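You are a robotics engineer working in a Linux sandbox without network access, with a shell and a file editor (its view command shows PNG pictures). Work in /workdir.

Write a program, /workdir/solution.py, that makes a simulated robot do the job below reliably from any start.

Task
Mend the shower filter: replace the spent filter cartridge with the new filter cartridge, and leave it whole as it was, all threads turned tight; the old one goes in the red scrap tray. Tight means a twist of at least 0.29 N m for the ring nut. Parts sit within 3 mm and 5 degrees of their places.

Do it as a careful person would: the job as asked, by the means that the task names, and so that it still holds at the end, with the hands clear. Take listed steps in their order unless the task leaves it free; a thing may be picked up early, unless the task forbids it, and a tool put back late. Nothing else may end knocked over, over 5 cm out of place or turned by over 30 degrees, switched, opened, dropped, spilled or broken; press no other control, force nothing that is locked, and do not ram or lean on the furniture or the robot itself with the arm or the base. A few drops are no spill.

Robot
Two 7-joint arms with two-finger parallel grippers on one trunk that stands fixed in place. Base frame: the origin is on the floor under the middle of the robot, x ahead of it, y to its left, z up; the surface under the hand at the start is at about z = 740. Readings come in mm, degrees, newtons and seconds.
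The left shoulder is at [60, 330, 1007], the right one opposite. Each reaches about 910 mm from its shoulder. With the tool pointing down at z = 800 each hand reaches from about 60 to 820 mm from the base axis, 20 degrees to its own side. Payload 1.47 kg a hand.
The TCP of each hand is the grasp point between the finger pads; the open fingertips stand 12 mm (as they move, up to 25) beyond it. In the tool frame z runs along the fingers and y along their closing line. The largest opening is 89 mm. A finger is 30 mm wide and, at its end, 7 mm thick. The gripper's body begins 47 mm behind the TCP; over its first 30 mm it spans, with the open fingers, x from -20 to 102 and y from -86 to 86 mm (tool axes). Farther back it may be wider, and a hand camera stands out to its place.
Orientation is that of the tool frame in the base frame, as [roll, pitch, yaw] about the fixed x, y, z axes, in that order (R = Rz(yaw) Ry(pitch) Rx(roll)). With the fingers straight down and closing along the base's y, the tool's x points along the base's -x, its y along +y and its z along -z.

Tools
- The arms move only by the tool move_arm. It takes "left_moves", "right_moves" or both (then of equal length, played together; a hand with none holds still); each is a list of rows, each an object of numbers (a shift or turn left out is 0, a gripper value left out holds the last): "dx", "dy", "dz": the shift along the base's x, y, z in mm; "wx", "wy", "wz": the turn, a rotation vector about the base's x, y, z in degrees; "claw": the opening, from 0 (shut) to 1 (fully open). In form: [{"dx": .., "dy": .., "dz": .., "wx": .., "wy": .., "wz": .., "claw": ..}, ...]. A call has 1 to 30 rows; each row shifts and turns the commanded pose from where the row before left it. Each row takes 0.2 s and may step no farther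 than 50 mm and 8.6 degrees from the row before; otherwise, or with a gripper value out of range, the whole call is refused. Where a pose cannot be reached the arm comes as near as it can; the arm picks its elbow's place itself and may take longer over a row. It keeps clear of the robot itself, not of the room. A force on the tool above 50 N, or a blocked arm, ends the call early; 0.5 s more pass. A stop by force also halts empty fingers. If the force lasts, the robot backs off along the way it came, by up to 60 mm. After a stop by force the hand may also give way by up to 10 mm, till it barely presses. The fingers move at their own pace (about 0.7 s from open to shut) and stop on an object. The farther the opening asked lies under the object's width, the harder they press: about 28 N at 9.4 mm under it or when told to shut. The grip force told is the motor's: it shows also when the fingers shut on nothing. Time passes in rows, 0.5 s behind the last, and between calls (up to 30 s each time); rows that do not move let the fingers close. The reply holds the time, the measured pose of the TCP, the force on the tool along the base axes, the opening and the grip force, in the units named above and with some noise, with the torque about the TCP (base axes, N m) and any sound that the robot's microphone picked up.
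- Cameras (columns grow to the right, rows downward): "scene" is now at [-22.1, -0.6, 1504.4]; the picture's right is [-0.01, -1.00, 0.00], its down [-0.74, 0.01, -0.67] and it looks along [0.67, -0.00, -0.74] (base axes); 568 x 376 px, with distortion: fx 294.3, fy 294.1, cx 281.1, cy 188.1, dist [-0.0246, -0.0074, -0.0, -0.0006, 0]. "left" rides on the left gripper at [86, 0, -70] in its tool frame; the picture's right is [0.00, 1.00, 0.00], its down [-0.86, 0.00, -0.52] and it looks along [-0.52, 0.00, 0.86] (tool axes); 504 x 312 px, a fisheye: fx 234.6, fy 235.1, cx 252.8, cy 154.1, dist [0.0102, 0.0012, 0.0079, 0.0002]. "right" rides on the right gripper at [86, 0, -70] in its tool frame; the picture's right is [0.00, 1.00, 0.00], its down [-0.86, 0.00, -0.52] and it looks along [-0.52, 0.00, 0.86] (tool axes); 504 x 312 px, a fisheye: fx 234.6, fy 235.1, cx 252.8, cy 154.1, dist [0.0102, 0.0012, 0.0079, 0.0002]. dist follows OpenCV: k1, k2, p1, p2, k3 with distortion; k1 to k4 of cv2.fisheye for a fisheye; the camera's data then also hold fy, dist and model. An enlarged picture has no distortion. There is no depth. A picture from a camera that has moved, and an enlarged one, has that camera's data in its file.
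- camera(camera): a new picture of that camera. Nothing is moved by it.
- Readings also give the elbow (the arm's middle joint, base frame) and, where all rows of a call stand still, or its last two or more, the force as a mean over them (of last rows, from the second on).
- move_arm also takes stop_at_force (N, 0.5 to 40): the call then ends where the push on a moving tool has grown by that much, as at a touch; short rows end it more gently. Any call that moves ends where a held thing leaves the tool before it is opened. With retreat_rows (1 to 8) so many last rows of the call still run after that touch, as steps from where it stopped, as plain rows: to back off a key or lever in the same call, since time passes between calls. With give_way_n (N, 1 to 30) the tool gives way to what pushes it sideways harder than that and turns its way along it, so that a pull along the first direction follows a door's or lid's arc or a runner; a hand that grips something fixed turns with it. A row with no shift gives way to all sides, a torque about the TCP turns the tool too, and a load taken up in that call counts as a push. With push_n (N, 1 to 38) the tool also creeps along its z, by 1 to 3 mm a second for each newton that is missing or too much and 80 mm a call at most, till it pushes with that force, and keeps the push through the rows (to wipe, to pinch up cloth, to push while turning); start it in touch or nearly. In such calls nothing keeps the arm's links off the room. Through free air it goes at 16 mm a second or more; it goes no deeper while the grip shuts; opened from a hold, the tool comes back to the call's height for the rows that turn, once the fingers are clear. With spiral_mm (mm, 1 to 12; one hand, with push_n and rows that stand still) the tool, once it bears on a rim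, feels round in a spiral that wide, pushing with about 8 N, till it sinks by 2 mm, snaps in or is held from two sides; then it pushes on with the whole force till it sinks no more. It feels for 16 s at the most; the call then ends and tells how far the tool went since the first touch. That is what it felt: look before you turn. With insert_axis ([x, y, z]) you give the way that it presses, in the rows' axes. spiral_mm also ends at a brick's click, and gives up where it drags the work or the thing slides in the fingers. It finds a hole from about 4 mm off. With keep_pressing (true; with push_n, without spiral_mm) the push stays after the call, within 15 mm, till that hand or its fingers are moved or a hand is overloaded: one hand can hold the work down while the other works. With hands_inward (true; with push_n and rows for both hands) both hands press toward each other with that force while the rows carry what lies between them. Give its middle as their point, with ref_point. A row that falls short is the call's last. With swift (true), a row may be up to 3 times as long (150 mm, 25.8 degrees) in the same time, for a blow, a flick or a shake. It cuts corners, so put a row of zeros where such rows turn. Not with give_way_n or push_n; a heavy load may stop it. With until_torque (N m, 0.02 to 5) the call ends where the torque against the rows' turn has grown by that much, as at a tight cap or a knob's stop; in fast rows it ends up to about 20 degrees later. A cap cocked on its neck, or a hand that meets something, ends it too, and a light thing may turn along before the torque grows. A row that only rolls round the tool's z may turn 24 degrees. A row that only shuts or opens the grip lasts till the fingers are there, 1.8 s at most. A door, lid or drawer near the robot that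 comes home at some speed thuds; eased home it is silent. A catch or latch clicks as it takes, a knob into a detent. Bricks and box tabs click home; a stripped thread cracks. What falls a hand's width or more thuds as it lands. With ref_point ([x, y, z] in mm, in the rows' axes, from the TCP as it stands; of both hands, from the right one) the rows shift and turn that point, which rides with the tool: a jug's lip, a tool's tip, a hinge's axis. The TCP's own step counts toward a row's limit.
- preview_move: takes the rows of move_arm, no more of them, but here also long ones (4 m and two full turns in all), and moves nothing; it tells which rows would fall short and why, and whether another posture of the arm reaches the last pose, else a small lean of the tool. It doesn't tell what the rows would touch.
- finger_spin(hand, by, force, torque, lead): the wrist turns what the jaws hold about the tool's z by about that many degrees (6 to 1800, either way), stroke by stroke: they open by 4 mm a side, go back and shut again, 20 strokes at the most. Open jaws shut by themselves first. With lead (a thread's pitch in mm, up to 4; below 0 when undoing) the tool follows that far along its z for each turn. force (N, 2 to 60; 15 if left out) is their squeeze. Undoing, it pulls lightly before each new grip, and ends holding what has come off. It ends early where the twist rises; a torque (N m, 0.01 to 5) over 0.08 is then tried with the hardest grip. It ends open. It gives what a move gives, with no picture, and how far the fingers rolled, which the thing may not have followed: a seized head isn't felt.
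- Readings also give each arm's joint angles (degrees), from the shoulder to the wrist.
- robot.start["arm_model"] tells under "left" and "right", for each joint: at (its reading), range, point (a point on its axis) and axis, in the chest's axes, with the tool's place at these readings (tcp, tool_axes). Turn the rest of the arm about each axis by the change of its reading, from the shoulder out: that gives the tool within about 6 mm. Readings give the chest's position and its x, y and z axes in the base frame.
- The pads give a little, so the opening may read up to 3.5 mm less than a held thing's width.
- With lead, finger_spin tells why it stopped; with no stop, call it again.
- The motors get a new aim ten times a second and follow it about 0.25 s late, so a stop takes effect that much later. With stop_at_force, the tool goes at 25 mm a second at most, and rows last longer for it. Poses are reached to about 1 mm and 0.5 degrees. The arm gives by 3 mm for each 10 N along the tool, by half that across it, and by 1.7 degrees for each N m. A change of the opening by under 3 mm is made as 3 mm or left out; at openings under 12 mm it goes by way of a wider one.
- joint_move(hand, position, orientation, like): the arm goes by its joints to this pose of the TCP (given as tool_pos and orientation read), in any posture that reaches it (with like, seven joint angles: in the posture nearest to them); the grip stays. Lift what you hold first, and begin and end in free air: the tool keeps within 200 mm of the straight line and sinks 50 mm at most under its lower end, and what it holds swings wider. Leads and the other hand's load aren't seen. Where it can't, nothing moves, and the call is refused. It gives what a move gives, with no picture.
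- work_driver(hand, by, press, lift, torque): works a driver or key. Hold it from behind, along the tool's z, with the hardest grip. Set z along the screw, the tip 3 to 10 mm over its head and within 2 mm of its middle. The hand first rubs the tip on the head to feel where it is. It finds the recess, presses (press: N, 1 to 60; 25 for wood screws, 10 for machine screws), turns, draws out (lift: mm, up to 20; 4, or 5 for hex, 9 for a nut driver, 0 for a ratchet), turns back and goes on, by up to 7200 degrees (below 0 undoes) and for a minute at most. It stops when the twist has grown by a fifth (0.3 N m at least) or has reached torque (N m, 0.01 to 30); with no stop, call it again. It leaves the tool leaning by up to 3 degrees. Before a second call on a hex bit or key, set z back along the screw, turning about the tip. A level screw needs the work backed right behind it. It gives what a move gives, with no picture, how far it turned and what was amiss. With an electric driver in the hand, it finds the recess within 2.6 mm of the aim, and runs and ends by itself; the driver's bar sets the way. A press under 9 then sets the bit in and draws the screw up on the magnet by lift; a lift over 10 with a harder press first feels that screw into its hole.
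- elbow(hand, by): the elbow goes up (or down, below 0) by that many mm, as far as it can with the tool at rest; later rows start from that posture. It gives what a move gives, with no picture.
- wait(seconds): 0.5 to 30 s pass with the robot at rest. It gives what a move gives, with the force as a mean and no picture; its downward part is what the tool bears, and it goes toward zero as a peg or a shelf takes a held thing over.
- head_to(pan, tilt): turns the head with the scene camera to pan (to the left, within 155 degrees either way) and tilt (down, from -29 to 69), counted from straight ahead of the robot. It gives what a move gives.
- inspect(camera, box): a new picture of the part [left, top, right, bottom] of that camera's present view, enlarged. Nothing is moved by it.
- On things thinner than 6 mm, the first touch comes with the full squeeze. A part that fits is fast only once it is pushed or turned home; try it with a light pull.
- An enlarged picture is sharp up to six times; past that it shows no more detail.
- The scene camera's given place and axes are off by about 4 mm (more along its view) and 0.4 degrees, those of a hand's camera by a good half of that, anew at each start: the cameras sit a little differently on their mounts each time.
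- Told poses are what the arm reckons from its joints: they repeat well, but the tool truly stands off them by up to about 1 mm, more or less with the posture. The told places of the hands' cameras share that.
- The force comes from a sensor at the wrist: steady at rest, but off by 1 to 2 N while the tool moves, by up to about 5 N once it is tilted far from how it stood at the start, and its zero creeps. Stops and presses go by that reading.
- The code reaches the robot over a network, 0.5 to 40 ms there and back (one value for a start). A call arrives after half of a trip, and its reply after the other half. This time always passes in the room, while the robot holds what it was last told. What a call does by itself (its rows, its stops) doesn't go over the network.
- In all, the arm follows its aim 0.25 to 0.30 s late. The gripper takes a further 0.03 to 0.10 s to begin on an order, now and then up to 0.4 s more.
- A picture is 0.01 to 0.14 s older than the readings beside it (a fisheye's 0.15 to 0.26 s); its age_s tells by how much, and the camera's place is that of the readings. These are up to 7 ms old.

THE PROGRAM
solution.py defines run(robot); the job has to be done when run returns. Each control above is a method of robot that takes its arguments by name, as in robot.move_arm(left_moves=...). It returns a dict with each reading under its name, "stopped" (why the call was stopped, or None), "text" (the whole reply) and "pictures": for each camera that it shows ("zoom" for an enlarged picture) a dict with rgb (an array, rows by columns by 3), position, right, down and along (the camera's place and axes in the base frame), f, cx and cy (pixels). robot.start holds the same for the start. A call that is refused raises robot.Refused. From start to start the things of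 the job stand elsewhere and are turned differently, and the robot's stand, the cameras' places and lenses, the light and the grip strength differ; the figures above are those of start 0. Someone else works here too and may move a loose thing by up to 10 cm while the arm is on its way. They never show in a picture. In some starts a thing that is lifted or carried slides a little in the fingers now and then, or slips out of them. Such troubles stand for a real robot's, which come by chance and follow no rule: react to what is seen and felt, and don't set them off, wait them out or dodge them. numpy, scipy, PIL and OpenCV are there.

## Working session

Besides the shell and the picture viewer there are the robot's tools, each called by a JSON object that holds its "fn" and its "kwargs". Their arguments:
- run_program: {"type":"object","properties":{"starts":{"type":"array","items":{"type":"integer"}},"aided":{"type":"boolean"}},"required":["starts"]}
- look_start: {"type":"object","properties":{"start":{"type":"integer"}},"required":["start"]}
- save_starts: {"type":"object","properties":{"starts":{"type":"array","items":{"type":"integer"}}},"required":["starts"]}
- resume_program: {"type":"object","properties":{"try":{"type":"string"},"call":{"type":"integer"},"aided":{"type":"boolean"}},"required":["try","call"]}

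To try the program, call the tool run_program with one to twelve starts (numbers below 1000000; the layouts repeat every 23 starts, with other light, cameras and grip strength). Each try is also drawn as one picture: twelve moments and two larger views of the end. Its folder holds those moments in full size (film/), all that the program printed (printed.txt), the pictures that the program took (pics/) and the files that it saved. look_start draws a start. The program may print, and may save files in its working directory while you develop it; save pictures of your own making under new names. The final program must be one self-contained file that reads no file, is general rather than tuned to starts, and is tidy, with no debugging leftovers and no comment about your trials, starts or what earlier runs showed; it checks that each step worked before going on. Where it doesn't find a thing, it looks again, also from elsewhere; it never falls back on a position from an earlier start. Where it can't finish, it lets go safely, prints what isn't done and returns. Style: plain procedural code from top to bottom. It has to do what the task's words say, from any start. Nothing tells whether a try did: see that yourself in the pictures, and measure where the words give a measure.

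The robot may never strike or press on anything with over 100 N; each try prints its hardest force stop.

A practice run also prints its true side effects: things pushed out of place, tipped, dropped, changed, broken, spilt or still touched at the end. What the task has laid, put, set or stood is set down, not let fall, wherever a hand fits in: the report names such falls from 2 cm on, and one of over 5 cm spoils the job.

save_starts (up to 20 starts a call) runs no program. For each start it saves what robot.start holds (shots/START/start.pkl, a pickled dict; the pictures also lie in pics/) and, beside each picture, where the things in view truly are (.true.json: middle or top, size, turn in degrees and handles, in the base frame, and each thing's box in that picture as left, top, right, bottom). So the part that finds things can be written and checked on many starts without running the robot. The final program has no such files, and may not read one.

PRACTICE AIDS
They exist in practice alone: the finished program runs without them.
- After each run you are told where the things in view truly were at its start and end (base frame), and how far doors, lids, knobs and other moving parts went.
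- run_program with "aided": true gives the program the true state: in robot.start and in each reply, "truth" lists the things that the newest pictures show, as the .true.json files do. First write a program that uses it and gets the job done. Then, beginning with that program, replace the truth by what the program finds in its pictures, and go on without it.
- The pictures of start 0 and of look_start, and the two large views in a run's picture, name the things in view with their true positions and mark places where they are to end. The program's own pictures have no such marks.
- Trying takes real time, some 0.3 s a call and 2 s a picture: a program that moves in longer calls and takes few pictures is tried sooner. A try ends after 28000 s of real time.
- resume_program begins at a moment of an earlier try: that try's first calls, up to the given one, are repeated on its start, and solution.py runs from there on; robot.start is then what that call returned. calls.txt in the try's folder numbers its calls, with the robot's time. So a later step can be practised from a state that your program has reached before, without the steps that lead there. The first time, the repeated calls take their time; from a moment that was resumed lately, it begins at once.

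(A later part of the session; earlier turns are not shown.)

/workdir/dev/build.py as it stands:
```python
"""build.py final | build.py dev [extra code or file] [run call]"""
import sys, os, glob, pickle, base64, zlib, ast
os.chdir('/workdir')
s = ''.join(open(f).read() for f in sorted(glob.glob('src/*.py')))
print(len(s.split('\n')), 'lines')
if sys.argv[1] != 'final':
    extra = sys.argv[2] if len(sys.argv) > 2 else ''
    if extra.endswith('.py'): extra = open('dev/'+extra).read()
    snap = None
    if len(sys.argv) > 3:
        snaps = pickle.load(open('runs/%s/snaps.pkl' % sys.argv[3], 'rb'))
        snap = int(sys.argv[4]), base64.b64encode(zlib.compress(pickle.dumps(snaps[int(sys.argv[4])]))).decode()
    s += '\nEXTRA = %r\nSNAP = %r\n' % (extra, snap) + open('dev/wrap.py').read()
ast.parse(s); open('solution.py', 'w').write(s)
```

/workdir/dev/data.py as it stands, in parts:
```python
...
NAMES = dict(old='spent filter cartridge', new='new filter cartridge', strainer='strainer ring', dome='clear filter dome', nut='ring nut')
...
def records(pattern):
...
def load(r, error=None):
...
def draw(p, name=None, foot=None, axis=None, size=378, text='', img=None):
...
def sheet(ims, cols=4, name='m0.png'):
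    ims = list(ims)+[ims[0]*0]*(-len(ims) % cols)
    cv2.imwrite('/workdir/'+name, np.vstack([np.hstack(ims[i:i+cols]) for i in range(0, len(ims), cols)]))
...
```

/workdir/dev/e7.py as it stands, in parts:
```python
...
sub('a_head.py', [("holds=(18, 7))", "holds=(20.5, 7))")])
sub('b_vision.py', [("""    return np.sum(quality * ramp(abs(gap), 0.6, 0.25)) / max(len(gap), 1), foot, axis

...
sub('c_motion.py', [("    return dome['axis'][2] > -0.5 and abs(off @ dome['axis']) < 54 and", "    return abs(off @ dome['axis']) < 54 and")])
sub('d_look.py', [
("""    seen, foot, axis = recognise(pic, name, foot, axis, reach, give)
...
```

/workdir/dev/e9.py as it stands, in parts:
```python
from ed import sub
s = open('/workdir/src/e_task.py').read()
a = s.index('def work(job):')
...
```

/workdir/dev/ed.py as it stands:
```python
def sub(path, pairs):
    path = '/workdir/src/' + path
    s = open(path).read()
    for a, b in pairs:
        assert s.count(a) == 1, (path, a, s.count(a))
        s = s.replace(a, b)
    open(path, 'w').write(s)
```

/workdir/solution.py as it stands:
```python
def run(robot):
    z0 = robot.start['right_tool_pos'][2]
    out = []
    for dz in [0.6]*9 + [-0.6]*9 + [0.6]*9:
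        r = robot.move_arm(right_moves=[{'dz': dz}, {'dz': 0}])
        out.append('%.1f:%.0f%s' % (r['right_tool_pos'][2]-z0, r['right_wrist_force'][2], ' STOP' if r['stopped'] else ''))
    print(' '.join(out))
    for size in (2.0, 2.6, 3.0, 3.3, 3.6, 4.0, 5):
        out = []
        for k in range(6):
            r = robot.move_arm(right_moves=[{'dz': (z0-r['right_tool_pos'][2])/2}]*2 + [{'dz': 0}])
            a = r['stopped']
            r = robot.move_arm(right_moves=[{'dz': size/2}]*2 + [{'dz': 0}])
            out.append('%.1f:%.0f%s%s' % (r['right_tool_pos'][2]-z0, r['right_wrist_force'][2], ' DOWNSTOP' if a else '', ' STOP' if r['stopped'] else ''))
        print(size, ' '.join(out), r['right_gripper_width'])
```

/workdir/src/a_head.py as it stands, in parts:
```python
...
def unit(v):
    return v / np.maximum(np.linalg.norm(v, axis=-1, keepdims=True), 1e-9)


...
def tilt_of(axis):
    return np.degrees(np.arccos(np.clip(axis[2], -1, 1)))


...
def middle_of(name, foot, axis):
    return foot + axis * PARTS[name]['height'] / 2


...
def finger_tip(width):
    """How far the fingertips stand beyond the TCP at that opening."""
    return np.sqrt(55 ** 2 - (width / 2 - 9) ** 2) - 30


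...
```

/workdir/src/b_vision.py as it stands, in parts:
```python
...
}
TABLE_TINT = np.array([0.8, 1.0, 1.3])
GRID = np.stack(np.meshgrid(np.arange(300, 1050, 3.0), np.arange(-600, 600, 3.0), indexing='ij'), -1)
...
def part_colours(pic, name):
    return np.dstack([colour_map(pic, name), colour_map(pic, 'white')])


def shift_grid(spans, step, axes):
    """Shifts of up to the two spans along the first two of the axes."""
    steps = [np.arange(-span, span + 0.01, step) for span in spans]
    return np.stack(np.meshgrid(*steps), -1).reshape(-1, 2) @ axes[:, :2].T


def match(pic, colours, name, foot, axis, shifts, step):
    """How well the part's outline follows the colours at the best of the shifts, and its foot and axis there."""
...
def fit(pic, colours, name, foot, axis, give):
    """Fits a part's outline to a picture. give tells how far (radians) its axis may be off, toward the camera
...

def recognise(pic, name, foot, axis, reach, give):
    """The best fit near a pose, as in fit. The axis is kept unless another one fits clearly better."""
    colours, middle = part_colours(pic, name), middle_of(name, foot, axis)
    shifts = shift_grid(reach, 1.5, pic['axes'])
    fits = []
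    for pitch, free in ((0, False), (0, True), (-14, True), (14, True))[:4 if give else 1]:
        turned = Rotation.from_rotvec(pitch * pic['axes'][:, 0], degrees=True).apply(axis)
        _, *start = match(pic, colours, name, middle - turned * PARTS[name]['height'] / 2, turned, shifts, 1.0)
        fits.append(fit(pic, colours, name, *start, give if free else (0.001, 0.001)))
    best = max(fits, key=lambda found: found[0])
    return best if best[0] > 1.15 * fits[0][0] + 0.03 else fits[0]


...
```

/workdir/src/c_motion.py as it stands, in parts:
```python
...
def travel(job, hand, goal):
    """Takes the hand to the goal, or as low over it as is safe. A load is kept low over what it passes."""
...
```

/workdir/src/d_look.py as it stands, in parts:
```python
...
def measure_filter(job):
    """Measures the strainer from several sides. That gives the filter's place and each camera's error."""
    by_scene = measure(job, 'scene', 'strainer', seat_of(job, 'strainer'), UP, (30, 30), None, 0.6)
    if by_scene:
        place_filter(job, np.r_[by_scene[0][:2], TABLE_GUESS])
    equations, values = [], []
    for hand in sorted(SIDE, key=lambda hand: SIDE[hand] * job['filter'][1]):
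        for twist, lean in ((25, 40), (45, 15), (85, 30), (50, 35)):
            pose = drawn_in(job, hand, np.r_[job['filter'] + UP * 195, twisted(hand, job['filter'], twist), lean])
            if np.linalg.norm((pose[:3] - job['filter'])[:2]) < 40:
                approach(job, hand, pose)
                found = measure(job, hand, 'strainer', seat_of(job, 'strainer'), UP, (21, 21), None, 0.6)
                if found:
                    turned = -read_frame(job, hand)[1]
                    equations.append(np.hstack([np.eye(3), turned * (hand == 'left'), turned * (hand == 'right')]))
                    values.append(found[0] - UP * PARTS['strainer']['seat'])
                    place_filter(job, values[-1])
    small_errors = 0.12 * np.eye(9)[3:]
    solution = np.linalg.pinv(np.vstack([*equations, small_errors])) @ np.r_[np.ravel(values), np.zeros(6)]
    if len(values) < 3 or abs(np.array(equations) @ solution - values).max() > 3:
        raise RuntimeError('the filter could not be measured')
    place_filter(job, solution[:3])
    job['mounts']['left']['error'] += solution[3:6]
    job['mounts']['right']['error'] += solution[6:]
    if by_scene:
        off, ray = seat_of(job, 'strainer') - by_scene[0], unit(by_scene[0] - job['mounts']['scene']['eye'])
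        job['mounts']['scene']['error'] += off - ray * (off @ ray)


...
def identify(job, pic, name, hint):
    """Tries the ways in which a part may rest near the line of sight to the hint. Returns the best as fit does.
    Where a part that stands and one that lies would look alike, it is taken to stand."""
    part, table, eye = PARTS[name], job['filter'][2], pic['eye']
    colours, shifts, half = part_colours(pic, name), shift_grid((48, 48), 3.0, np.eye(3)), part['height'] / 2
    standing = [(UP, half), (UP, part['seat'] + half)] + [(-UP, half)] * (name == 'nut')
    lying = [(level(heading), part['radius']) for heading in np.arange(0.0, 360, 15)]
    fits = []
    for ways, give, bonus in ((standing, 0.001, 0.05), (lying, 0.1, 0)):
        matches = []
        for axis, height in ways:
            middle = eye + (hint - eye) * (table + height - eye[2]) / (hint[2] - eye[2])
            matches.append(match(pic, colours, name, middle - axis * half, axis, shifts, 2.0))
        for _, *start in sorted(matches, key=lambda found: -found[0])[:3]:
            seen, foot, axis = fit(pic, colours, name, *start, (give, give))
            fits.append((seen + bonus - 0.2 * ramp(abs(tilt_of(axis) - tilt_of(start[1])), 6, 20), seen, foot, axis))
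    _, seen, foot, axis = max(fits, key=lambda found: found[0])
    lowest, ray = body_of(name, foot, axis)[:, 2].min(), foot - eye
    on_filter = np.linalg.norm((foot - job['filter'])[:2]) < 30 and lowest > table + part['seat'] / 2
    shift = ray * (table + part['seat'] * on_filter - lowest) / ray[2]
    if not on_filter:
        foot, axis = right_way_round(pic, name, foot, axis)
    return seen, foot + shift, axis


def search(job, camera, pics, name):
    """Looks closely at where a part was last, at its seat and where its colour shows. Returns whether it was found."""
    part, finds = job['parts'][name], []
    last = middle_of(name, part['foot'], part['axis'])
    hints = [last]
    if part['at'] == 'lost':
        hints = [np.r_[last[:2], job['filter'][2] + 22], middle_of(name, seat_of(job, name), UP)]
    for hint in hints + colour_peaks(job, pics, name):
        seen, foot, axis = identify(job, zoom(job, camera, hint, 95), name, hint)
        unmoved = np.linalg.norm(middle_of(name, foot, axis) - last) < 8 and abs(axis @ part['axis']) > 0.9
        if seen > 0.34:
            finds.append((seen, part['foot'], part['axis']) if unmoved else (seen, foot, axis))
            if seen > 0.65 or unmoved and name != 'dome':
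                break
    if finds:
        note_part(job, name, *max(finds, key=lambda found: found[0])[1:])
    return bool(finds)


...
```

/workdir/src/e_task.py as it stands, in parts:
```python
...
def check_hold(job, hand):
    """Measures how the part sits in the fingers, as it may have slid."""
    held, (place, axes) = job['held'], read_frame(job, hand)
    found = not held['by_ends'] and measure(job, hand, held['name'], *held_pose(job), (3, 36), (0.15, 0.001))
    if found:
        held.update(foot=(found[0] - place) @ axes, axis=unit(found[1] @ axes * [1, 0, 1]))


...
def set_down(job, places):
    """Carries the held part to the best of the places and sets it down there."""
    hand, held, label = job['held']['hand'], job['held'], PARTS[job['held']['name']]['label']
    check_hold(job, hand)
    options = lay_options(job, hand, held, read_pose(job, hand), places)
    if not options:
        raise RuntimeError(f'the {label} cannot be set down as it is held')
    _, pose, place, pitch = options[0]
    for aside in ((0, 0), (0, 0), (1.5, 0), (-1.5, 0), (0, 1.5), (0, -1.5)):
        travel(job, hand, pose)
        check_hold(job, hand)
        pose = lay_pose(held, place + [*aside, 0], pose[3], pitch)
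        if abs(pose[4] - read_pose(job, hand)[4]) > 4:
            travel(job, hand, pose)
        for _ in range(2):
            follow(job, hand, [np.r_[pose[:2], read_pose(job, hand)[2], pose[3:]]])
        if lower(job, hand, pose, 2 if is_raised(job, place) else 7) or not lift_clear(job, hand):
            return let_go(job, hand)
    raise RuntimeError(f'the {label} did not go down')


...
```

```bash
cd /workdir/dev && cat > e30.py <<'EOF'
from data import *
ref = [r for r in records('045_start1005') if r.get('name') == 'old' and r['held']]
for r in ref: print(r['camera'], r['foot'], r['axis'], r['frame'][0], r['error'], r['held']['foot'], r['held']['axis'], r['out'])
r0 = ref[0]
ims = []
for path in (r0['path'], '/workdir/runs/044_start1005/pics/363_zoom'):
    r = dict(r0, path=path); pic = load(r)
    name, foot, axis = 'old', r0['foot'], r0['axis']
    colours, middle = part_colours(pic, name), middle_of(name, foot, axis)
    shifts = shift_grid((3, 36), 1.5, pic['axes'])
    for pitch, free in ((0, False), (0, True), (-14, True), (14, True)):
        turned = Rotation.from_rotvec(pitch * pic['axes'][:, 0], degrees=True).apply(axis)
        sc, *start = match(pic, colours, name, middle - turned * 36, turned, shifts, 1.0)
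        f = fit(pic, colours, name, *start, (0.15, 0.001) if free else (0.001, 0.001))
        print(pitch, free, 'match %.2f' % sc, start[0], 'seen %.2f' % f[0], f[1], 'tilt %.1f' % tilt_of(f[2]))
        ims.append(draw(pic, name, *f[1:], size=378, text='%d %.2f' % (pitch, f[0])))
sheet(ims, 4)
EOF
python3 e30.py
```

```text
left [659.14  -0.84 822.39] [-0. -0.  1.] [650.5  -3.2 876.3] [ 0.2  -1.92  2.63] [23.33  0.   49.42] [-0.57 -0.   -0.82] (array([659.09,  -1.05, 823.01]), array([-0., -0.,  1.]))
left [699.04 258.32 757.78] [0. 0. 1.] [691.9 253.4 811.1] [ 0.2  -1.92  2.63] [23.06 -0.19 48.86] [-0.57 -0.   -0.82] (array([699.03, 258.67, 757.76]), array([0., 0., 1.]))
0 False match 0.36 [658.77   0.62 822.4 ] seen 0.48 [659.1   -1.04 823.  ] tilt 0.2
0 True match 0.36 [658.77   0.62 822.4 ] seen 0.48 [659.18  -1.02 823.  ] tilt 0.4
-14 True match 0.38 [666.61   2.61 822.11] seen 0.46 [662.35  -0.37 826.3 ] tilt 25.6
14 True match 0.34 [650.92  -1.38 824.82] seen 0.48 [659.15  -1.03 822.99] tilt 0.3
0 False match 0.43 [659.14  -0.84 822.39] seen 0.54 [657.67  -0.45 823.01] tilt 0.2
0 True match 0.43 [659.14  -0.84 822.39] seen 0.51 [657.77  -0.43 823.07] tilt 0.6
-14 True match 0.47 [666.42   1.   820.73] seen 0.53 [658.02  -0.36 823.02] tilt 1.1
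14 True match 0.36 [651.63  -4.27 824.82] seen 0.53 [657.71  -0.44 823.03] tilt 0.3
```

View /workdir/m0.png

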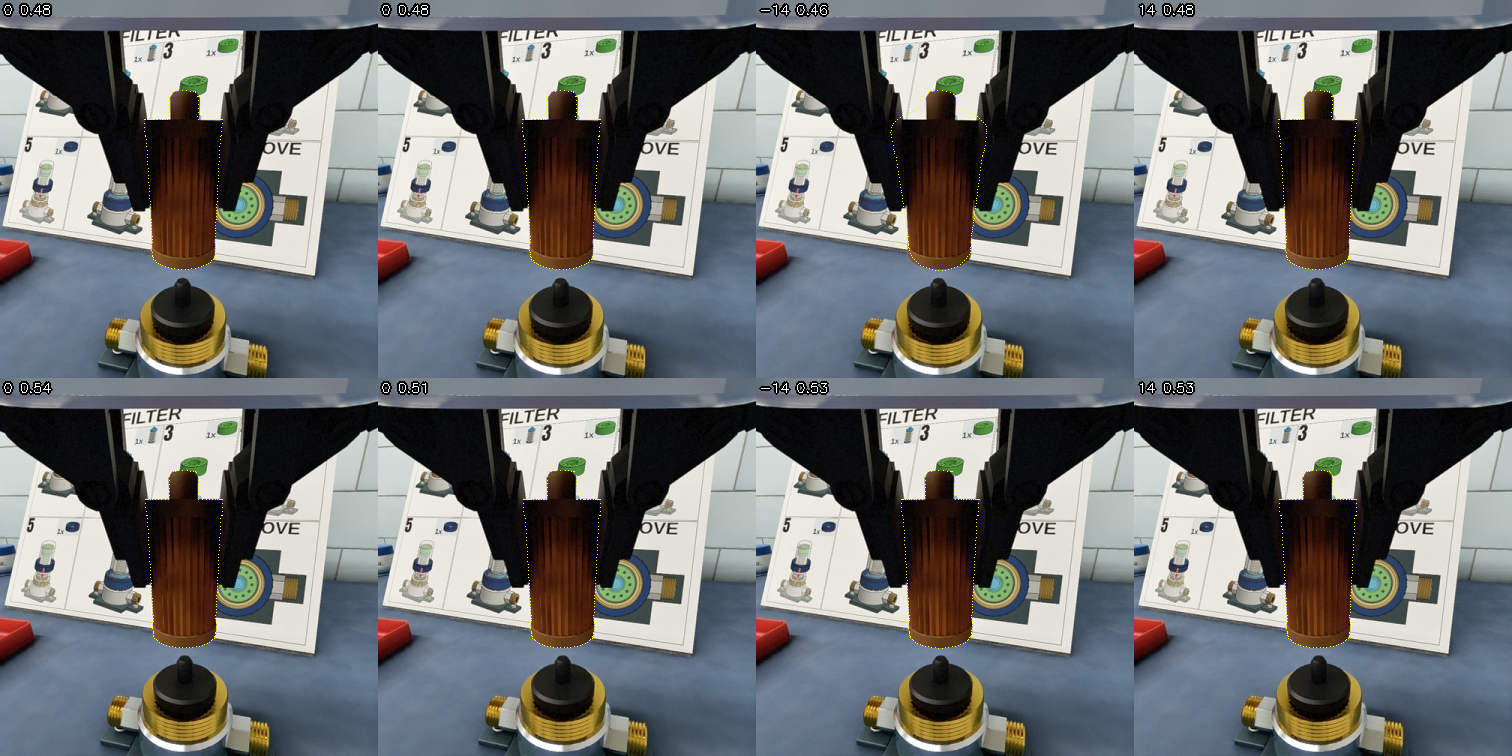

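```bash
cd /workdir/dev && cat > e31.py <<'EOF'
from data import *
ref = [r for r in records('045_start1005') if r.get('name') == 'old' and r['held']]
r0 = ref[1]; p0 = load(r0)
ims = []
for n in (365, 376, 427):
    r = dict(r0, path='/workdir/runs/044_start1005/pics/%d_zoom' % n); pic = load(r)
    J = json.load(open(r['path']+'.json')); print(n, J['position'], J['along'], J['f'], p0['f'], p0['axes'][:, 2])
    pic.update(eye=p0['eye'], axes=p0['axes'], scale=p0['scale'])
    name, foot, axis = 'old', r0['foot'], r0['axis']
    colours, middle = part_colours(pic, name), middle_of(name, foot, axis)
    shifts = shift_grid((3, 36), 1.5, pic['axes'])
    for pitch, free in ((0, False), (0, True), (-14, True), (14, True)):
        turned = Rotation.from_rotvec(pitch * pic['axes'][:, 0], degrees=True).apply(axis)
        sc, *start = match(pic, colours, name, middle - turned * 36, turned, shifts, 1.0)
        f = fit(pic, colours, name, *start, (0.15, 0.001) if free else (0.001, 0.001))
        print(pitch, free, 'match %.2f' % sc, start[0]-foot, 'seen %.2f' % f[0], f[1]-foot, 'tilt %.1f' % tilt_of(f[2]))
        ims.append(draw(pic, name, *f[1:], size=300, text='%d %.2f' % (pitch, f[0])))
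    ims.append(draw(pic, size=300, img=colours[..., 0]))
sheet(ims, 5)
EOF
python3 e31.py
```

```text
365 [602.5, 188.5, 821.3] [0.7375, 0.5417, -0.4032] 342.8 344.5 [ 0.74  0.54 -0.41]
0 False match 0.29 [-2.27  2.05 -1.37] seen 0.25 [-5.05 -0.83 -0.77] tilt 0.1
0 True match 0.29 [-2.27  2.05 -1.37] seen 0.27 [-4.14 -0.08 -1.05] tilt 1.5
-14 True match 0.32 [ 4.25  6.84 -1.69] seen 0.24 [3.54 3.41 0.15] tilt 23.1
14 True match 0.30 [-6.14 -6.36  1.09] seen 0.44 [-0.86 -0.82 -0.87] tilt 0.8
376 [630.9, 208.8, 864.9] [0.5251, 0.3922, -0.7553] 301.2 344.5 [ 0.74  0.54 -0.41]
0 False match 0.42 [-0.5  -0.37 -1.37] seen 0.47 [-0.57 -0.38 -0.83] tilt 0.1
0 True match 0.42 [-0.5  -0.37 -1.37] seen 0.49 [-0.44 -0.28 -0.87] tilt 0.2
-14 True match 0.38 [ 6.42  2.84 -3.04] seen 0.43 [1.35 1.   1.89] tilt 23.7
14 True match 0.34 [-7.02 -5.15  1.08] seen 0.49 [-0.8  -0.55 -0.9 ] tilt 1.1
427 [356.6, 200.1, 865.0] [0.5707, 0.3176, -0.7572] 299.9 344.5 [ 0.74  0.54 -0.41]
0 False match 0.49 [-0.5  -0.37 -1.37] seen 0.57 [-0.7  -0.61 -0.74] tilt 0.1
0 True match 0.49 [-0.5  -0.37 -1.37] seen 0.60 [-0.89 -0.76 -0.81] tilt 1.1
-14 True match 0.50 [ 5.53  4.05 -3.04] seen 0.53 [2.2  1.61 2.24] tilt 24.6
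14 True match 0.43 [-6.14 -6.36  1.09] seen 0.60 [-0.91 -0.77 -0.81] tilt 1.2
```

View /workdir/m0.png

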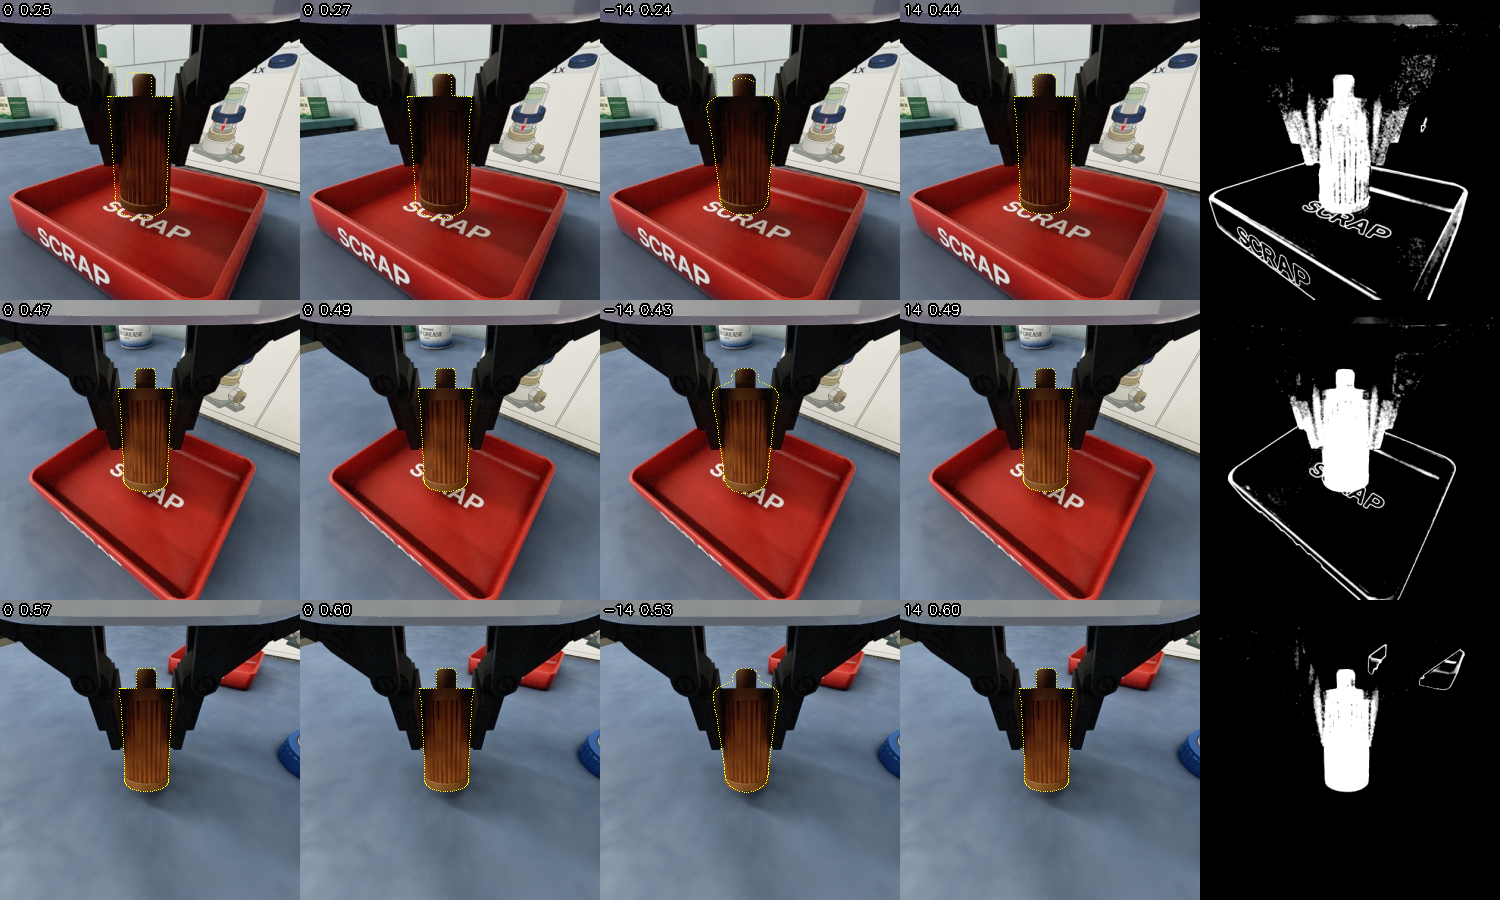

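```bash
cd /workdir/dev && cat > e32.py <<'EOF'
from data import *
n = 0
for d in sorted(glob.glob('/workdir/runs/0*')):
    if not os.path.exists(d+'/recs.pkl') or int(os.path.basename(d)[:3]) < 28: continue
    try: rs = pickle.load(open(d+'/recs.pkl','rb'))
    except Exception: continue
    for r in rs:
        if not r.get('held') or 'name' not in r or r['name'] != r['held']['name']: continue
        n += 1; t = r['truth'].get(NAMES[r['name']]); name = r['name']
        if not t: continue
        prior = middle_of(name, r['foot'], r['axis']); slid = t['centre'] - prior; o = r['out']
        turn = None if o is None else np.degrees(np.arccos(min(1, o[1] @ r['axis'])))
        if o is None or turn > 3 or np.linalg.norm(slid) > 3 or abs(t['tilt'] - tilt_of(r['axis'])) > 4:
            print(os.path.basename(d), r['n'], name, 'prior tilt %.0f true %d' % (tilt_of(r['axis']), t['tilt']), 'slid', slid.round(), 'None' if o is None else 'est tilt %.0f err %.1f' % (tilt_of(o[1]), np.linalg.norm(middle_of(name, *o)-t['centre'])))
print(n)
EOF
python3 e32.py
```

```text
028_start1 91 dome prior tilt 0 true 1 slid [-1.  1. -3.] est tilt 0 err 1.1
028_start22 108 new prior tilt 0 true 0 slid [-1.  5. -0.] est tilt 0 err 1.3
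028_start8 43 old prior tilt 0 true 0 slid [  1.   1. -17.] est tilt 0 err 2.2
033_start17 130 dome prior tilt 0 true 0 slid [  9.  16. -20.] est tilt 0 err 27.1
033_start17 131 dome prior tilt 0 true 0 slid [  9.  16. -20.] est tilt 0 err 27.2
033_start17 132 dome prior tilt 0 true 0 slid [  9.  15. -20.] est tilt 0 err 27.0
033_start17 133 dome prior tilt 0 true 0 slid [  9.  16. -21.] est tilt 0 err 27.2
033_start17 134 dome prior tilt 0 true 0 slid [  9.  16. -20.] est tilt 0 err 27.1
033_start17 135 dome prior tilt 0 true 0 slid [  9.  16. -20.] est tilt 0 err 27.5
033_start17 136 dome prior tilt 0 true 1 slid [  9.  16. -21.] est tilt 0 err 27.2
033_start17 137 dome prior tilt 0 true 0 slid [  6.  17. -20.] est tilt 0 err 27.4
033_start17 138 dome prior tilt 0 true 0 slid [  6.  18. -20.] est tilt 0 err 27.5
033_start17 139 dome prior tilt 0 true 0 slid [  6.  17. -20.] est tilt 0 err 27.3
033_start17 140 dome prior tilt 0 true 0 slid [  6.  17. -21.] est tilt 0 err 27.3
033_start17 141 dome prior tilt 0 true 0 slid [  6.  17. -20.] est tilt 0 err 27.5
033_start17 142 dome prior tilt 0 true 1 slid [  6.  17. -21.] est tilt 0 err 27.5
033_start18 89 new prior tilt 90 true 90 slid [-2.  2. -1.] est tilt 90 err 0.9
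033_start21 120 strainer prior tilt 0 true 0 slid [-1. -3. -0.] est tilt 0 err 1.2
033_start21 155 dome prior tilt 0 true 0 slid [ 3.  1. -3.] est tilt 0 err 2.5
033_start7 45 old prior tilt 0 true 0 slid [ -1.   0. -16.] est tilt 0 err 0.4
033_start7 202 old prior tilt 89 true 90 slid [ 5. -6.  0.] est tilt 89 err 9.7
033_start7 229 new prior tilt 0 true 3 slid [-1. -9.  2.] est tilt 0 err 9.6
033_start7 230 new prior tilt 0 true 2 slid [-1. -9.  2.] est tilt 0 err 8.8
033_start7 231 new prior tilt 0 true 2 slid [-0. -9.  2.] est tilt 0 err 8.9
033_start7 232 new prior tilt 0 true 3 slid [-6. -7.  1.] est tilt 0 err 9.4
033_start7 233 new prior tilt 0 true 3 slid [-5. -7.  2.] est tilt 0 err 9.7
033_start7 234 new prior tilt 0 true 3 slid [-6. -8.  2.] est tilt 0 err 7.8
033_start7 235 new prior tilt 0 true 2 slid [-4. -6.  2.] est tilt 0 err 8.6
033_start7 236 new prior tilt 0 true 2 slid [-5. -7.  2.] est tilt 0 err 7.3
033_start7 237 new prior tilt 0 true 2 slid [-5. -6.  2.] est tilt 0 err 9.1
037_start7 18 dome prior tilt 0 true 0 slid [ -0.  -0. -30.] est tilt 8 err 10.2
037_start7 19 dome prior tilt 0 true 9 slid [ 7. -2. -8.] est tilt 10 err 1.6
039_start24 46 old prior tilt 0 true 0 slid [-1.  0. -3.] est tilt 0 err 1.0
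039_start24 47 old prior tilt 0 true 0 slid [-0.  0. -4.] est tilt 0 err 0.3
039_start25 59 new prior tilt 0 true 0 slid [-0. -1. -3.] est tilt 0 err 0.8
039_start26 80 dome prior tilt 0 true 6 slid [ 1. -0.  3.] est tilt 7 err 0.1
039_start28 58 dome prior tilt 1 true 0 slid [-10.  -2.  17.] est tilt 1 err 23.0
039_start28 59 dome prior tilt 0 true 1 slid [-14.  -2.  18.] est tilt 0 err 23.1
039_start30 45 old prior tilt 0 true 0 slid [-1.  1.  3.] est tilt 0 err 4.3
039_start30 56 new prior tilt 0 true 1 slid [-1.  1.  3.] est tilt 0 err 3.2
039_start30 78 dome prior tilt 0 true 0 slid [0. 1. 3.] est tilt 0 err 3.1
039_start31 80 dome prior tilt 0 true 16 slid [ -8.  -2. -29.] est tilt 17 err 1.4
039_start5 80 dome prior tilt 0 true 0 slid [ -1.  -0. -15.] est tilt 1 err 0.6
040_start28 48 old prior tilt 0 true 0 slid [-1. -1. -4.] est tilt 0 err 1.4
040_start31 58 new prior tilt 0 true 0 slid [-0.  1. -6.] est tilt 0 err 1.9
043_start40 41 dome prior tilt 0 true 1 slid [ -0.   0. -10.] est tilt 0 err 0.8
724
```

```bash
cd /workdir/dev && cat > /tmp/p4.py <<'EOF'
from ed import sub
sub('b_vision.py', [
('''    fits = []
    for pitch, free in ((0, False), (0, True), (-14, True), (14, True))[:4 if give else 1]:
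        turned = Rotation.from_rotvec(pitch * pic['axes'][:, 0], degrees=True).apply(axis)
        _, *start = match(pic, colours, name, middle - turned * PARTS[name]['height'] / 2, turned, shifts, 1.0)
        fits.append(fit(pic, colours, name, *start, give if free else (0.001, 0.001)))
    best = max(fits, key=lambda found: found[0])
    return best if best[0] > 1.15 * fits[0][0] + 0.03 else fits[0]
''', '''    fits = [fit(pic, colours, name, foot, axis, RIGID)]
    for pitch, slack in ((0, RIGID), (0, give), (-14, give), (14, give))[:1 if give == RIGID else 4]:
        turned = Rotation.from_rotvec(pitch * pic['axes'][:, 0], degrees=True).apply(axis)
        _, *start = match(pic, colours, name, middle - turned * PARTS[name]['height'] / 2, turned, shifts, 1.0)
        fits.append(fit(pic, colours, name, *start, slack))
    kept, best = best_of(fits[:2]), best_of(fits)
    return best if best[0] > 1.15 * kept[0] + 0.03 else kept
'''),
('''def recognise(pic''', '''def best_of(finds):
    return max(finds, key=lambda found: found[0])


def recognise(pic'''),
("TABLE_TINT = np", "RIGID = (0.001, 0.001)\nTABLE_TINT = np"),
])
sub('d_look.py', [
("(30, 30), None, 0.6)", "(30, 30), RIGID, 0.6)"),
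("(21, 21), None, 0.6)", "(21, 21), RIGID, 0.6)"),
("((standing, 0.001, 0.05), (lying, 0.1, 0))", "((standing, RIGID, 0.05), (lying, (0.1, 0.1), 0))"),
("*start, (give, give))", "*start, give)"),
("max(fits, key=lambda found: found[0])", "best_of(fits)"),
("max(finds, key=lambda found: found[0])", "best_of(finds)"),
])
sub('e_task.py', [
('''    """Measures how the part sits in the fingers, as it may have slid."""''', '''    """Measures how the part sits in the fingers, as it may have slid. It can only have turned about the pads."""'''),
('''        held.update(foot=(found[0] - place) @ axes, axis=unit(found[1] @ axes * [1, 0, 1]))
''', '''        foot, axis = (found[0] - place) @ axes, unit(found[1] @ axes * [1, 0, 1])
        pads = [0, 0, finger_tip(held['width']) - 10]
        shift = np.cross(pads - foot, axis) - np.cross(pads - held['foot'], held['axis'])
        if axis @ held['axis'] > 0.97 or abs(shift[1]) < 8:
            held.update(foot=foot, axis=axis)
'''),
('''    for aside in ((0, 0), (0, 0), (1.5, 0), (-1.5, 0), (0, 1.5), (0, -1.5)):''', '''    for aside in [(0, 0)] * 3 + [(1.5, 0), (-1.5, 0), (0, 1.5), (0, -1.5)]:'''),
('''[4]) > 4:
            travel(job, hand, pose)
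''', '''[4]) > 4:
            continue
'''),
])
EOF
PYTHONPATH=. python3 /tmp/p4.py && cat > e33.py <<'EOF'
from data import *
bad = n = 0
for r in records('04[035]_start*'):
    if 'name' not in r or r['camera'] == 'scene' or r['n'] < 13 or r['name'] not in ('old', 'new'): continue
    name = r['name']; t = r['truth'].get(NAMES[name]); a = r['args']
    seen, f, ax = recognise(load(r), name, r['foot'], r['axis'], *(a[:2] if a else ((9, 9), (0.15, 0.15))))
    e = np.linalg.norm(middle_of(name, f, ax)-t['centre']); n += 1
    if e > 2.6 or abs(tilt_of(ax)-t['tilt']) > 2.5 or seen < 0.33: print(r['run'], r['n'], name, bool(r['held']), 'seen %.2f err %.1f tilt %.1f/%d' % (seen, e, tilt_of(ax), t['tilt']))
print(n)
EOF
python3 e33.py
```

```text
040_start31 59 new True seen 0.32 err 2.3 tilt 0.5/1
043_start45 59 new True seen 0.35 err 2.6 tilt 0.4/0
045_start1009 44 old False seen 0.76 err 2.6 tilt 0.0/0
045_start1009 57 new True seen 0.39 err 2.9 tilt 0.3/0
170
```

```bash
cd /workdir && python3 dev/build.py dev "SLIP.update(p=0.35, most=2, seed=7)"
```

```text
1317 lines
```

{"fn": "run_program", "kwargs": {"starts": [46,47,48,49,50,51,52,53,54,55,56], "aided": true}}

```text
start 46: the program ran to its end; ended at 1292 s after 744 calls; force stops 0; side effects: none; picture: runs/050_start46/film.png
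truly, at the start (base frame, mm): new filter cartridge middle [541.0, -120.0, 776.0], turned -98.0 degrees; strainer ring middle [658.0, -100.0, 862.0], turned -90.0 degrees; clear filter dome middle [658.0, -100.0, 832.0], turned -90.0 degrees; ring nut middle [658.0, -100.0, 785.0], turned -90.0 degrees; spent filter cartridge middle [658.0, -100.0, 829.0], turned -90.0 degrees; scrap top [698.0, 160.0, 744.0], turned -90.0 degrees
truly, at the end (base frame, mm): new filter cartridge middle [658.0, -99.0, 829.0], turned -112.0 degrees; strainer ring middle [658.0, -100.0, 862.0], turned -70.0 degrees; clear filter dome middle [659.0, -100.0, 832.0], turned -130.0 degrees; ring nut middle [658.0, -100.0, 785.0], turned -154.0 degrees; spent filter cartridge middle [704.0, 164.0, 760.0], turned -171.0 degrees; scrap top [698.0, 160.0, 744.0], turned -90.0 degrees
MADE SLIP
Setback: the clear dome slipped out of the fingers.
Setback: the strainer ring slipped out of the fingers.
MADE SLIP
Setback: the spent cartridge slipped out of the fingers.
Done: the cartridge is replaced and the ring nut is tight.
END t=1292 cpu=58 made slips=2

start 47: the program ran to its end; ended at 1332 s after 767 calls; force stops 0; side effects: none; picture: runs/050_start47/film.png
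truly, at the start (base frame, mm): new filter cartridge middle [584.0, -243.0, 776.0], turned -133.0 degrees; strainer ring middle [658.0, -50.0, 862.0], turned -90.0 degrees; clear filter dome middle [658.0, -50.0, 832.0], turned -90.0 degrees; ring nut middle [658.0, -50.0, 785.0], turned -90.0 degrees; spent filter cartridge middle [658.0, -50.0, 829.0], turned -90.0 degrees; scrap top [698.0, 210.0, 744.0], turned -90.0 degrees
truly, at the end (base frame, mm): new filter cartridge middle [658.0, -49.0, 829.0], turned 12.0 degrees; strainer ring middle [659.0, -49.0, 862.0], turned -97.0 degrees; clear filter dome middle [659.0, -49.0, 832.0], turned -120.0 degrees; ring nut middle [658.0, -50.0, 785.0], turned -17.0 degrees; spent filter cartridge middle [701.0, 213.0, 780.0], turned -68.0 degrees; scrap top [698.0, 211.0, 744.0], turned -90.0 degrees
MADE SLIP
Setback: the new cartridge slipped out of the fingers.
MADE SLIP
Setback: the new cartridge slipped out of the fingers.
Done: the cartridge is replaced and the ring nut is tight.
END t=1332 cpu=59 made slips=2

start 48: the program ran to its end; ended at 1427 s after 822 calls; force stops 0; side effects: none; picture: runs/050_start48/film.png
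truly, at the start (base frame, mm): new filter cartridge middle [683.0, -28.0, 776.0], turned -20.0 degrees; strainer ring middle [708.0, 100.0, 862.0], turned -90.0 degrees; clear filter dome middle [708.0, 100.0, 832.0], turned -90.0 degrees; ring nut middle [708.0, 100.0, 785.0], turned -90.0 degrees; spent filter cartridge middle [708.0, 100.0, 829.0], turned -90.0 degrees; scrap top [748.0, 360.0, 744.0], turned -90.0 degrees
truly, at the end (base frame, mm): new filter cartridge middle [708.0, 100.0, 829.0], turned -19.0 degrees; strainer ring middle [708.0, 100.0, 862.0], turned -79.0 degrees; clear filter dome middle [708.0, 100.0, 832.0], turned -81.0 degrees; ring nut middle [708.0, 100.0, 785.0], turned -81.0 degrees; spent filter cartridge middle [748.0, 362.0, 780.0], turned -59.0 degrees; scrap top [748.0, 360.0, 744.0], turned -90.0 degrees
MADE SLIP
Setback: the spent cartridge slipped out of the fingers.
MADE SLIP
Setback: the new cartridge slipped out of the fingers.
Done: the cartridge is replaced and the ring nut is tight.
END t=1427 cpu=47 made slips=2

start 49: the program ran to its end; ended at 1249 s after 696 calls; force stops 0; side effects: none; picture: runs/050_start49/film.png
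truly, at the start (base frame, mm): new filter cartridge middle [694.0, -258.0, 776.0], turned -10.0 degrees; strainer ring middle [658.0, -100.0, 862.0], turned -90.0 degrees; clear filter dome middle [658.0, -100.0, 832.0], turned -90.0 degrees; ring nut middle [658.0, -100.0, 785.0], turned -90.0 degrees; spent filter cartridge middle [658.0, -100.0, 829.0], turned -90.0 degrees; scrap top [698.0, 160.0, 744.0], turned -90.0 degrees
truly, at the end (base frame, mm): new filter cartridge middle [658.0, -100.0, 829.0], turned -5.0 degrees; strainer ring middle [658.0, -101.0, 862.0], turned -91.0 degrees; clear filter dome middle [658.0, -100.0, 832.0], turned -110.0 degrees; ring nut middle [658.0, -100.0, 785.0], turned -59.0 degrees; spent filter cartridge middle [700.0, 159.0, 780.0], turned 72.0 degrees; scrap top [698.0, 160.0, 744.0], turned -90.0 degrees
MADE SLIP
Setback: the spent cartridge slipped out of the fingers.
MADE SLIP
Setback: the new cartridge slipped out of the fingers.
Done: the cartridge is replaced and the ring nut is tight.
END t=1249 cpu=42 made slips=2

start 50: the program ran to its end; ended at 1359 s after 797 calls; force stops 0; side effects: none; picture: runs/050_start50/film.png
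truly, at the start (base frame, mm): new filter cartridge middle [753.0, -70.0, 776.0], turned 124.0 degrees; strainer ring middle [658.0, 100.0, 862.0], turned -90.0 degrees; clear filter dome middle [658.0, 100.0, 832.0], turned -90.0 degrees; ring nut middle [658.0, 100.0, 785.0], turned -90.0 degrees; spent filter cartridge middle [658.0, 100.0, 829.0], turned -90.0 degrees; scrap top [698.0, 360.0, 744.0], turned -90.0 degrees
truly, at the end (base frame, mm): new filter cartridge middle [657.0, 100.0, 829.0], turned 133.0 degrees; strainer ring middle [657.0, 100.0, 862.0], turned 157.0 degrees; clear filter dome middle [658.0, 100.0, 832.0], turned -94.0 degrees; ring nut middle [658.0, 100.0, 785.0], turned 0.0 degrees; spent filter cartridge middle [700.0, 359.0, 780.0], turned -85.0 degrees; scrap top [698.0, 360.0, 744.0], turned -90.0 degrees
MADE SLIP
Setback: the strainer ring slipped out of the fingers.
Setback: the strainer ring slipped out of the fingers.
Setback: the strainer ring cannot be set down as it is held.
MADE SLIP
Setback: the strainer ring slipped out of the fingers.
Done: the cartridge is replaced and the ring nut is tight.
END t=1359 cpu=54 made slips=2

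start 51: the program ran to its end; ended at 1395 s after 807 calls; force stops 0; side effects: none; picture: runs/050_start51/film.png
truly, at the start (base frame, mm): new filter cartridge middle [619.0, -207.0, 776.0], turned -156.0 degrees; strainer ring middle [658.0, 0.0, 862.0], turned -90.0 degrees; clear filter dome middle [658.0, 0.0, 832.0], turned -90.0 degrees; ring nut middle [658.0, 0.0, 785.0], turned -90.0 degrees; spent filter cartridge middle [658.0, 0.0, 829.0], turned -90.0 degrees; scrap top [698.0, 260.0, 744.0], turned -90.0 degrees
truly, at the end (base frame, mm): new filter cartridge middle [658.0, 0.0, 829.0], turned -131.0 degrees; strainer ring middle [658.0, 0.0, 862.0], turned -121.0 degrees; clear filter dome middle [659.0, 0.0, 832.0], turned -120.0 degrees; ring nut middle [658.0, 0.0, 785.0], turned -82.0 degrees; spent filter cartridge middle [699.0, 260.0, 780.0], turned -67.0 degrees; scrap top [698.0, 260.0, 744.0], turned -90.0 degrees
MADE SLIP
Setback: the left hand did not get there (stopped in row 7 (left hand): the arm was blocked; the com
Setback: the new cartridge is not where it was.
MADE SLIP
Setback: the new cartridge slipped out of the fingers.
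Done: the cartridge is replaced and the ring nut is tight.
END t=1395 cpu=54 made slips=2

start 52: the program ran to its end; ended at 1226 s after 708 calls; force stops 0; side effects: none; picture: runs/050_start52/film.png
truly, at the start (base frame, mm): new filter cartridge middle [548.0, -92.0, 776.0], turned 82.0 degrees; strainer ring middle [658.0, 100.0, 862.0], turned -90.0 degrees; clear filter dome middle [658.0, 100.0, 832.0], turned -90.0 degrees; ring nut middle [658.0, 100.0, 785.0], turned -90.0 degrees; spent filter cartridge middle [658.0, 100.0, 829.0], turned -90.0 degrees; scrap top [698.0, 360.0, 744.0], turned -90.0 degrees
truly, at the end (base frame, mm): new filter cartridge middle [657.0, 100.0, 829.0], turned 92.0 degrees; strainer ring middle [657.0, 100.0, 862.0], turned -47.0 degrees; clear filter dome middle [658.0, 99.0, 832.0], turned -79.0 degrees; ring nut middle [658.0, 100.0, 785.0], turned -41.0 degrees; spent filter cartridge middle [698.0, 357.0, 780.0], turned -77.0 degrees; scrap top [698.0, 360.0, 744.0], turned -90.0 degrees
MADE SLIP
Setback: the clear dome slipped out of the fingers.
MADE SLIP
Setback: the strainer ring slipped out of the fingers.
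Done: the cartridge is replaced and the ring nut is tight.
END t=1226 cpu=54 made slips=2

start 53: the program ran to its end; ended at 1221 s after 685 calls; force stops 0; side effects: none; picture: runs/050_start53/film.png
truly, at the start (base frame, mm): new filter cartridge middle [820.0, -86.0, 776.0], turned -18.0 degrees; strainer ring middle [708.0, -150.0, 862.0], turned -90.0 degrees; clear filter dome middle [708.0, -150.0, 832.0], turned -90.0 degrees; ring nut middle [708.0, -150.0, 785.0], turned -90.0 degrees; spent filter cartridge middle [708.0, -150.0, 829.0], turned -90.0 degrees; scrap top [748.0, 110.0, 744.0], turned -90.0 degrees
truly, at the end (base frame, mm): new filter cartridge middle [708.0, -150.0, 829.0], turned -11.0 degrees; strainer ring middle [708.0, -150.0, 862.0], turned -90.0 degrees; clear filter dome middle [708.0, -149.0, 832.0], turned -97.0 degrees; ring nut middle [708.0, -150.0, 785.0], turned -40.0 degrees; spent filter cartridge middle [741.0, 109.0, 760.0], turned -175.0 degrees; scrap top [748.0, 110.0, 744.0], turned -90.0 degrees
MADE SLIP
Setback: the clear dome slipped out of the fingers.
MADE SLIP
Setback: the spent cartridge slipped out of the fingers.
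Done: the cartridge is replaced and the ring nut is tight.
END t=1221 cpu=43 made slips=2

start 54: the program ran to its end; ended at 1324 s after 770 calls; force stops 0; side effects: none; picture: runs/050_start54/film.png
truly, at the start (base frame, mm): new filter cartridge middle [737.0, -18.0, 776.0], turned 3.0 degrees; strainer ring middle [658.0, 100.0, 862.0], turned -90.0 degrees; clear filter dome middle [658.0, 100.0, 832.0], turned -90.0 degrees; ring nut middle [658.0, 100.0, 785.0], turned -90.0 degrees; spent filter cartridge middle [658.0, 100.0, 829.0], turned -90.0 degrees; scrap top [698.0, 360.0, 744.0], turned -90.0 degrees
truly, at the end (base frame, mm): new filter cartridge middle [658.0, 100.0, 829.0], turned 46.0 degrees; strainer ring middle [657.0, 99.0, 862.0], turned -63.0 degrees; clear filter dome middle [658.0, 100.0, 832.0], turned -33.0 degrees; ring nut middle [658.0, 100.0, 785.0], turned -63.0 degrees; spent filter cartridge middle [696.0, 360.0, 780.0], turned -56.0 degrees; scrap top [698.0, 360.0, 744.0], turned -90.0 degrees
MADE SLIP
Setback: the clear dome slipped out of the fingers.
MADE SLIP
Setback: the new cartridge slipped out of the fingers.
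Done: the cartridge is replaced and the ring nut is tight.
END t=1324 cpu=55 made slips=2

start 55: the program ran to its end; ended at 1276 s after 792 calls; force stops 1, the hardest at 51 N; side effects: none; picture: runs/050_start55/film.png
truly, at the start (base frame, mm): new filter cartridge middle [687.0, 210.0, 776.0], turned -121.0 degrees; strainer ring middle [708.0, 100.0, 862.0], turned -90.0 degrees; clear filter dome middle [708.0, 100.0, 832.0], turned -90.0 degrees; ring nut middle [708.0, 100.0, 785.0], turned -90.0 degrees; spent filter cartridge middle [708.0, 100.0, 829.0], turned -90.0 degrees; scrap top [748.0, 360.0, 744.0], turned -90.0 degrees
truly, at the end (base frame, mm): new filter cartridge middle [708.0, 100.0, 829.0], turned -117.0 degrees; strainer ring middle [708.0, 100.0, 862.0], turned -133.0 degrees; clear filter dome middle [708.0, 100.0, 832.0], turned -141.0 degrees; ring nut middle [708.0, 100.0, 785.0], turned -108.0 degrees; spent filter cartridge middle [746.0, 360.0, 780.0], turned -31.0 degrees; scrap top [748.0, 360.0, 744.0], turned -90.0 degrees
MADE SLIP
Setback: the clear dome slipped out of the fingers.
MADE SLIP
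Setback: the spent cartridge slipped out of the fingers.
Setback: no hand can take the spent cartridge.
Setback: no hand can take the spent cartridge.
Setback: no hand can take the spent cartridge.
Setback: the strainer ring is not between the fingers.
Done: the cartridge is replaced and the ring nut is tight.
END t=1276 cpu=73 made slips=2

start 56: the program ran to its end; ended at 1213 s after 662 calls; force stops 1, the hardest at 50 N; side effects: none; picture: runs/050_start56/film.png
truly, at the start (base frame, mm): new filter cartridge middle [587.0, -195.0, 776.0], turned 10.0 degrees; strainer ring middle [658.0, -100.0, 862.0], turned -90.0 degrees; clear filter dome middle [658.0, -100.0, 832.0], turned -90.0 degrees; ring nut middle [658.0, -100.0, 785.0], turned -90.0 degrees; spent filter cartridge middle [658.0, -100.0, 829.0], turned -90.0 degrees; scrap top [698.0, 160.0, 744.0], turned -90.0 degrees
truly, at the end (base frame, mm): new filter cartridge middle [658.0, -100.0, 829.0], turned 16.0 degrees; strainer ring middle [658.0, -100.0, 862.0], turned -100.0 degrees; clear filter dome middle [658.0, -100.0, 832.0], turned -102.0 degrees; ring nut middle [658.0, -100.0, 785.0], turned -87.0 degrees; spent filter cartridge middle [698.0, 159.0, 780.0], turned -105.0 degrees; scrap top [698.0, 160.0, 744.0], turned -90.0 degrees
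MADE SLIP
Setback: the spent cartridge slipped out of the fingers.
Done: the cartridge is replaced and the ring nut is tight.
END t=1213 cpu=38 made slips=1
```

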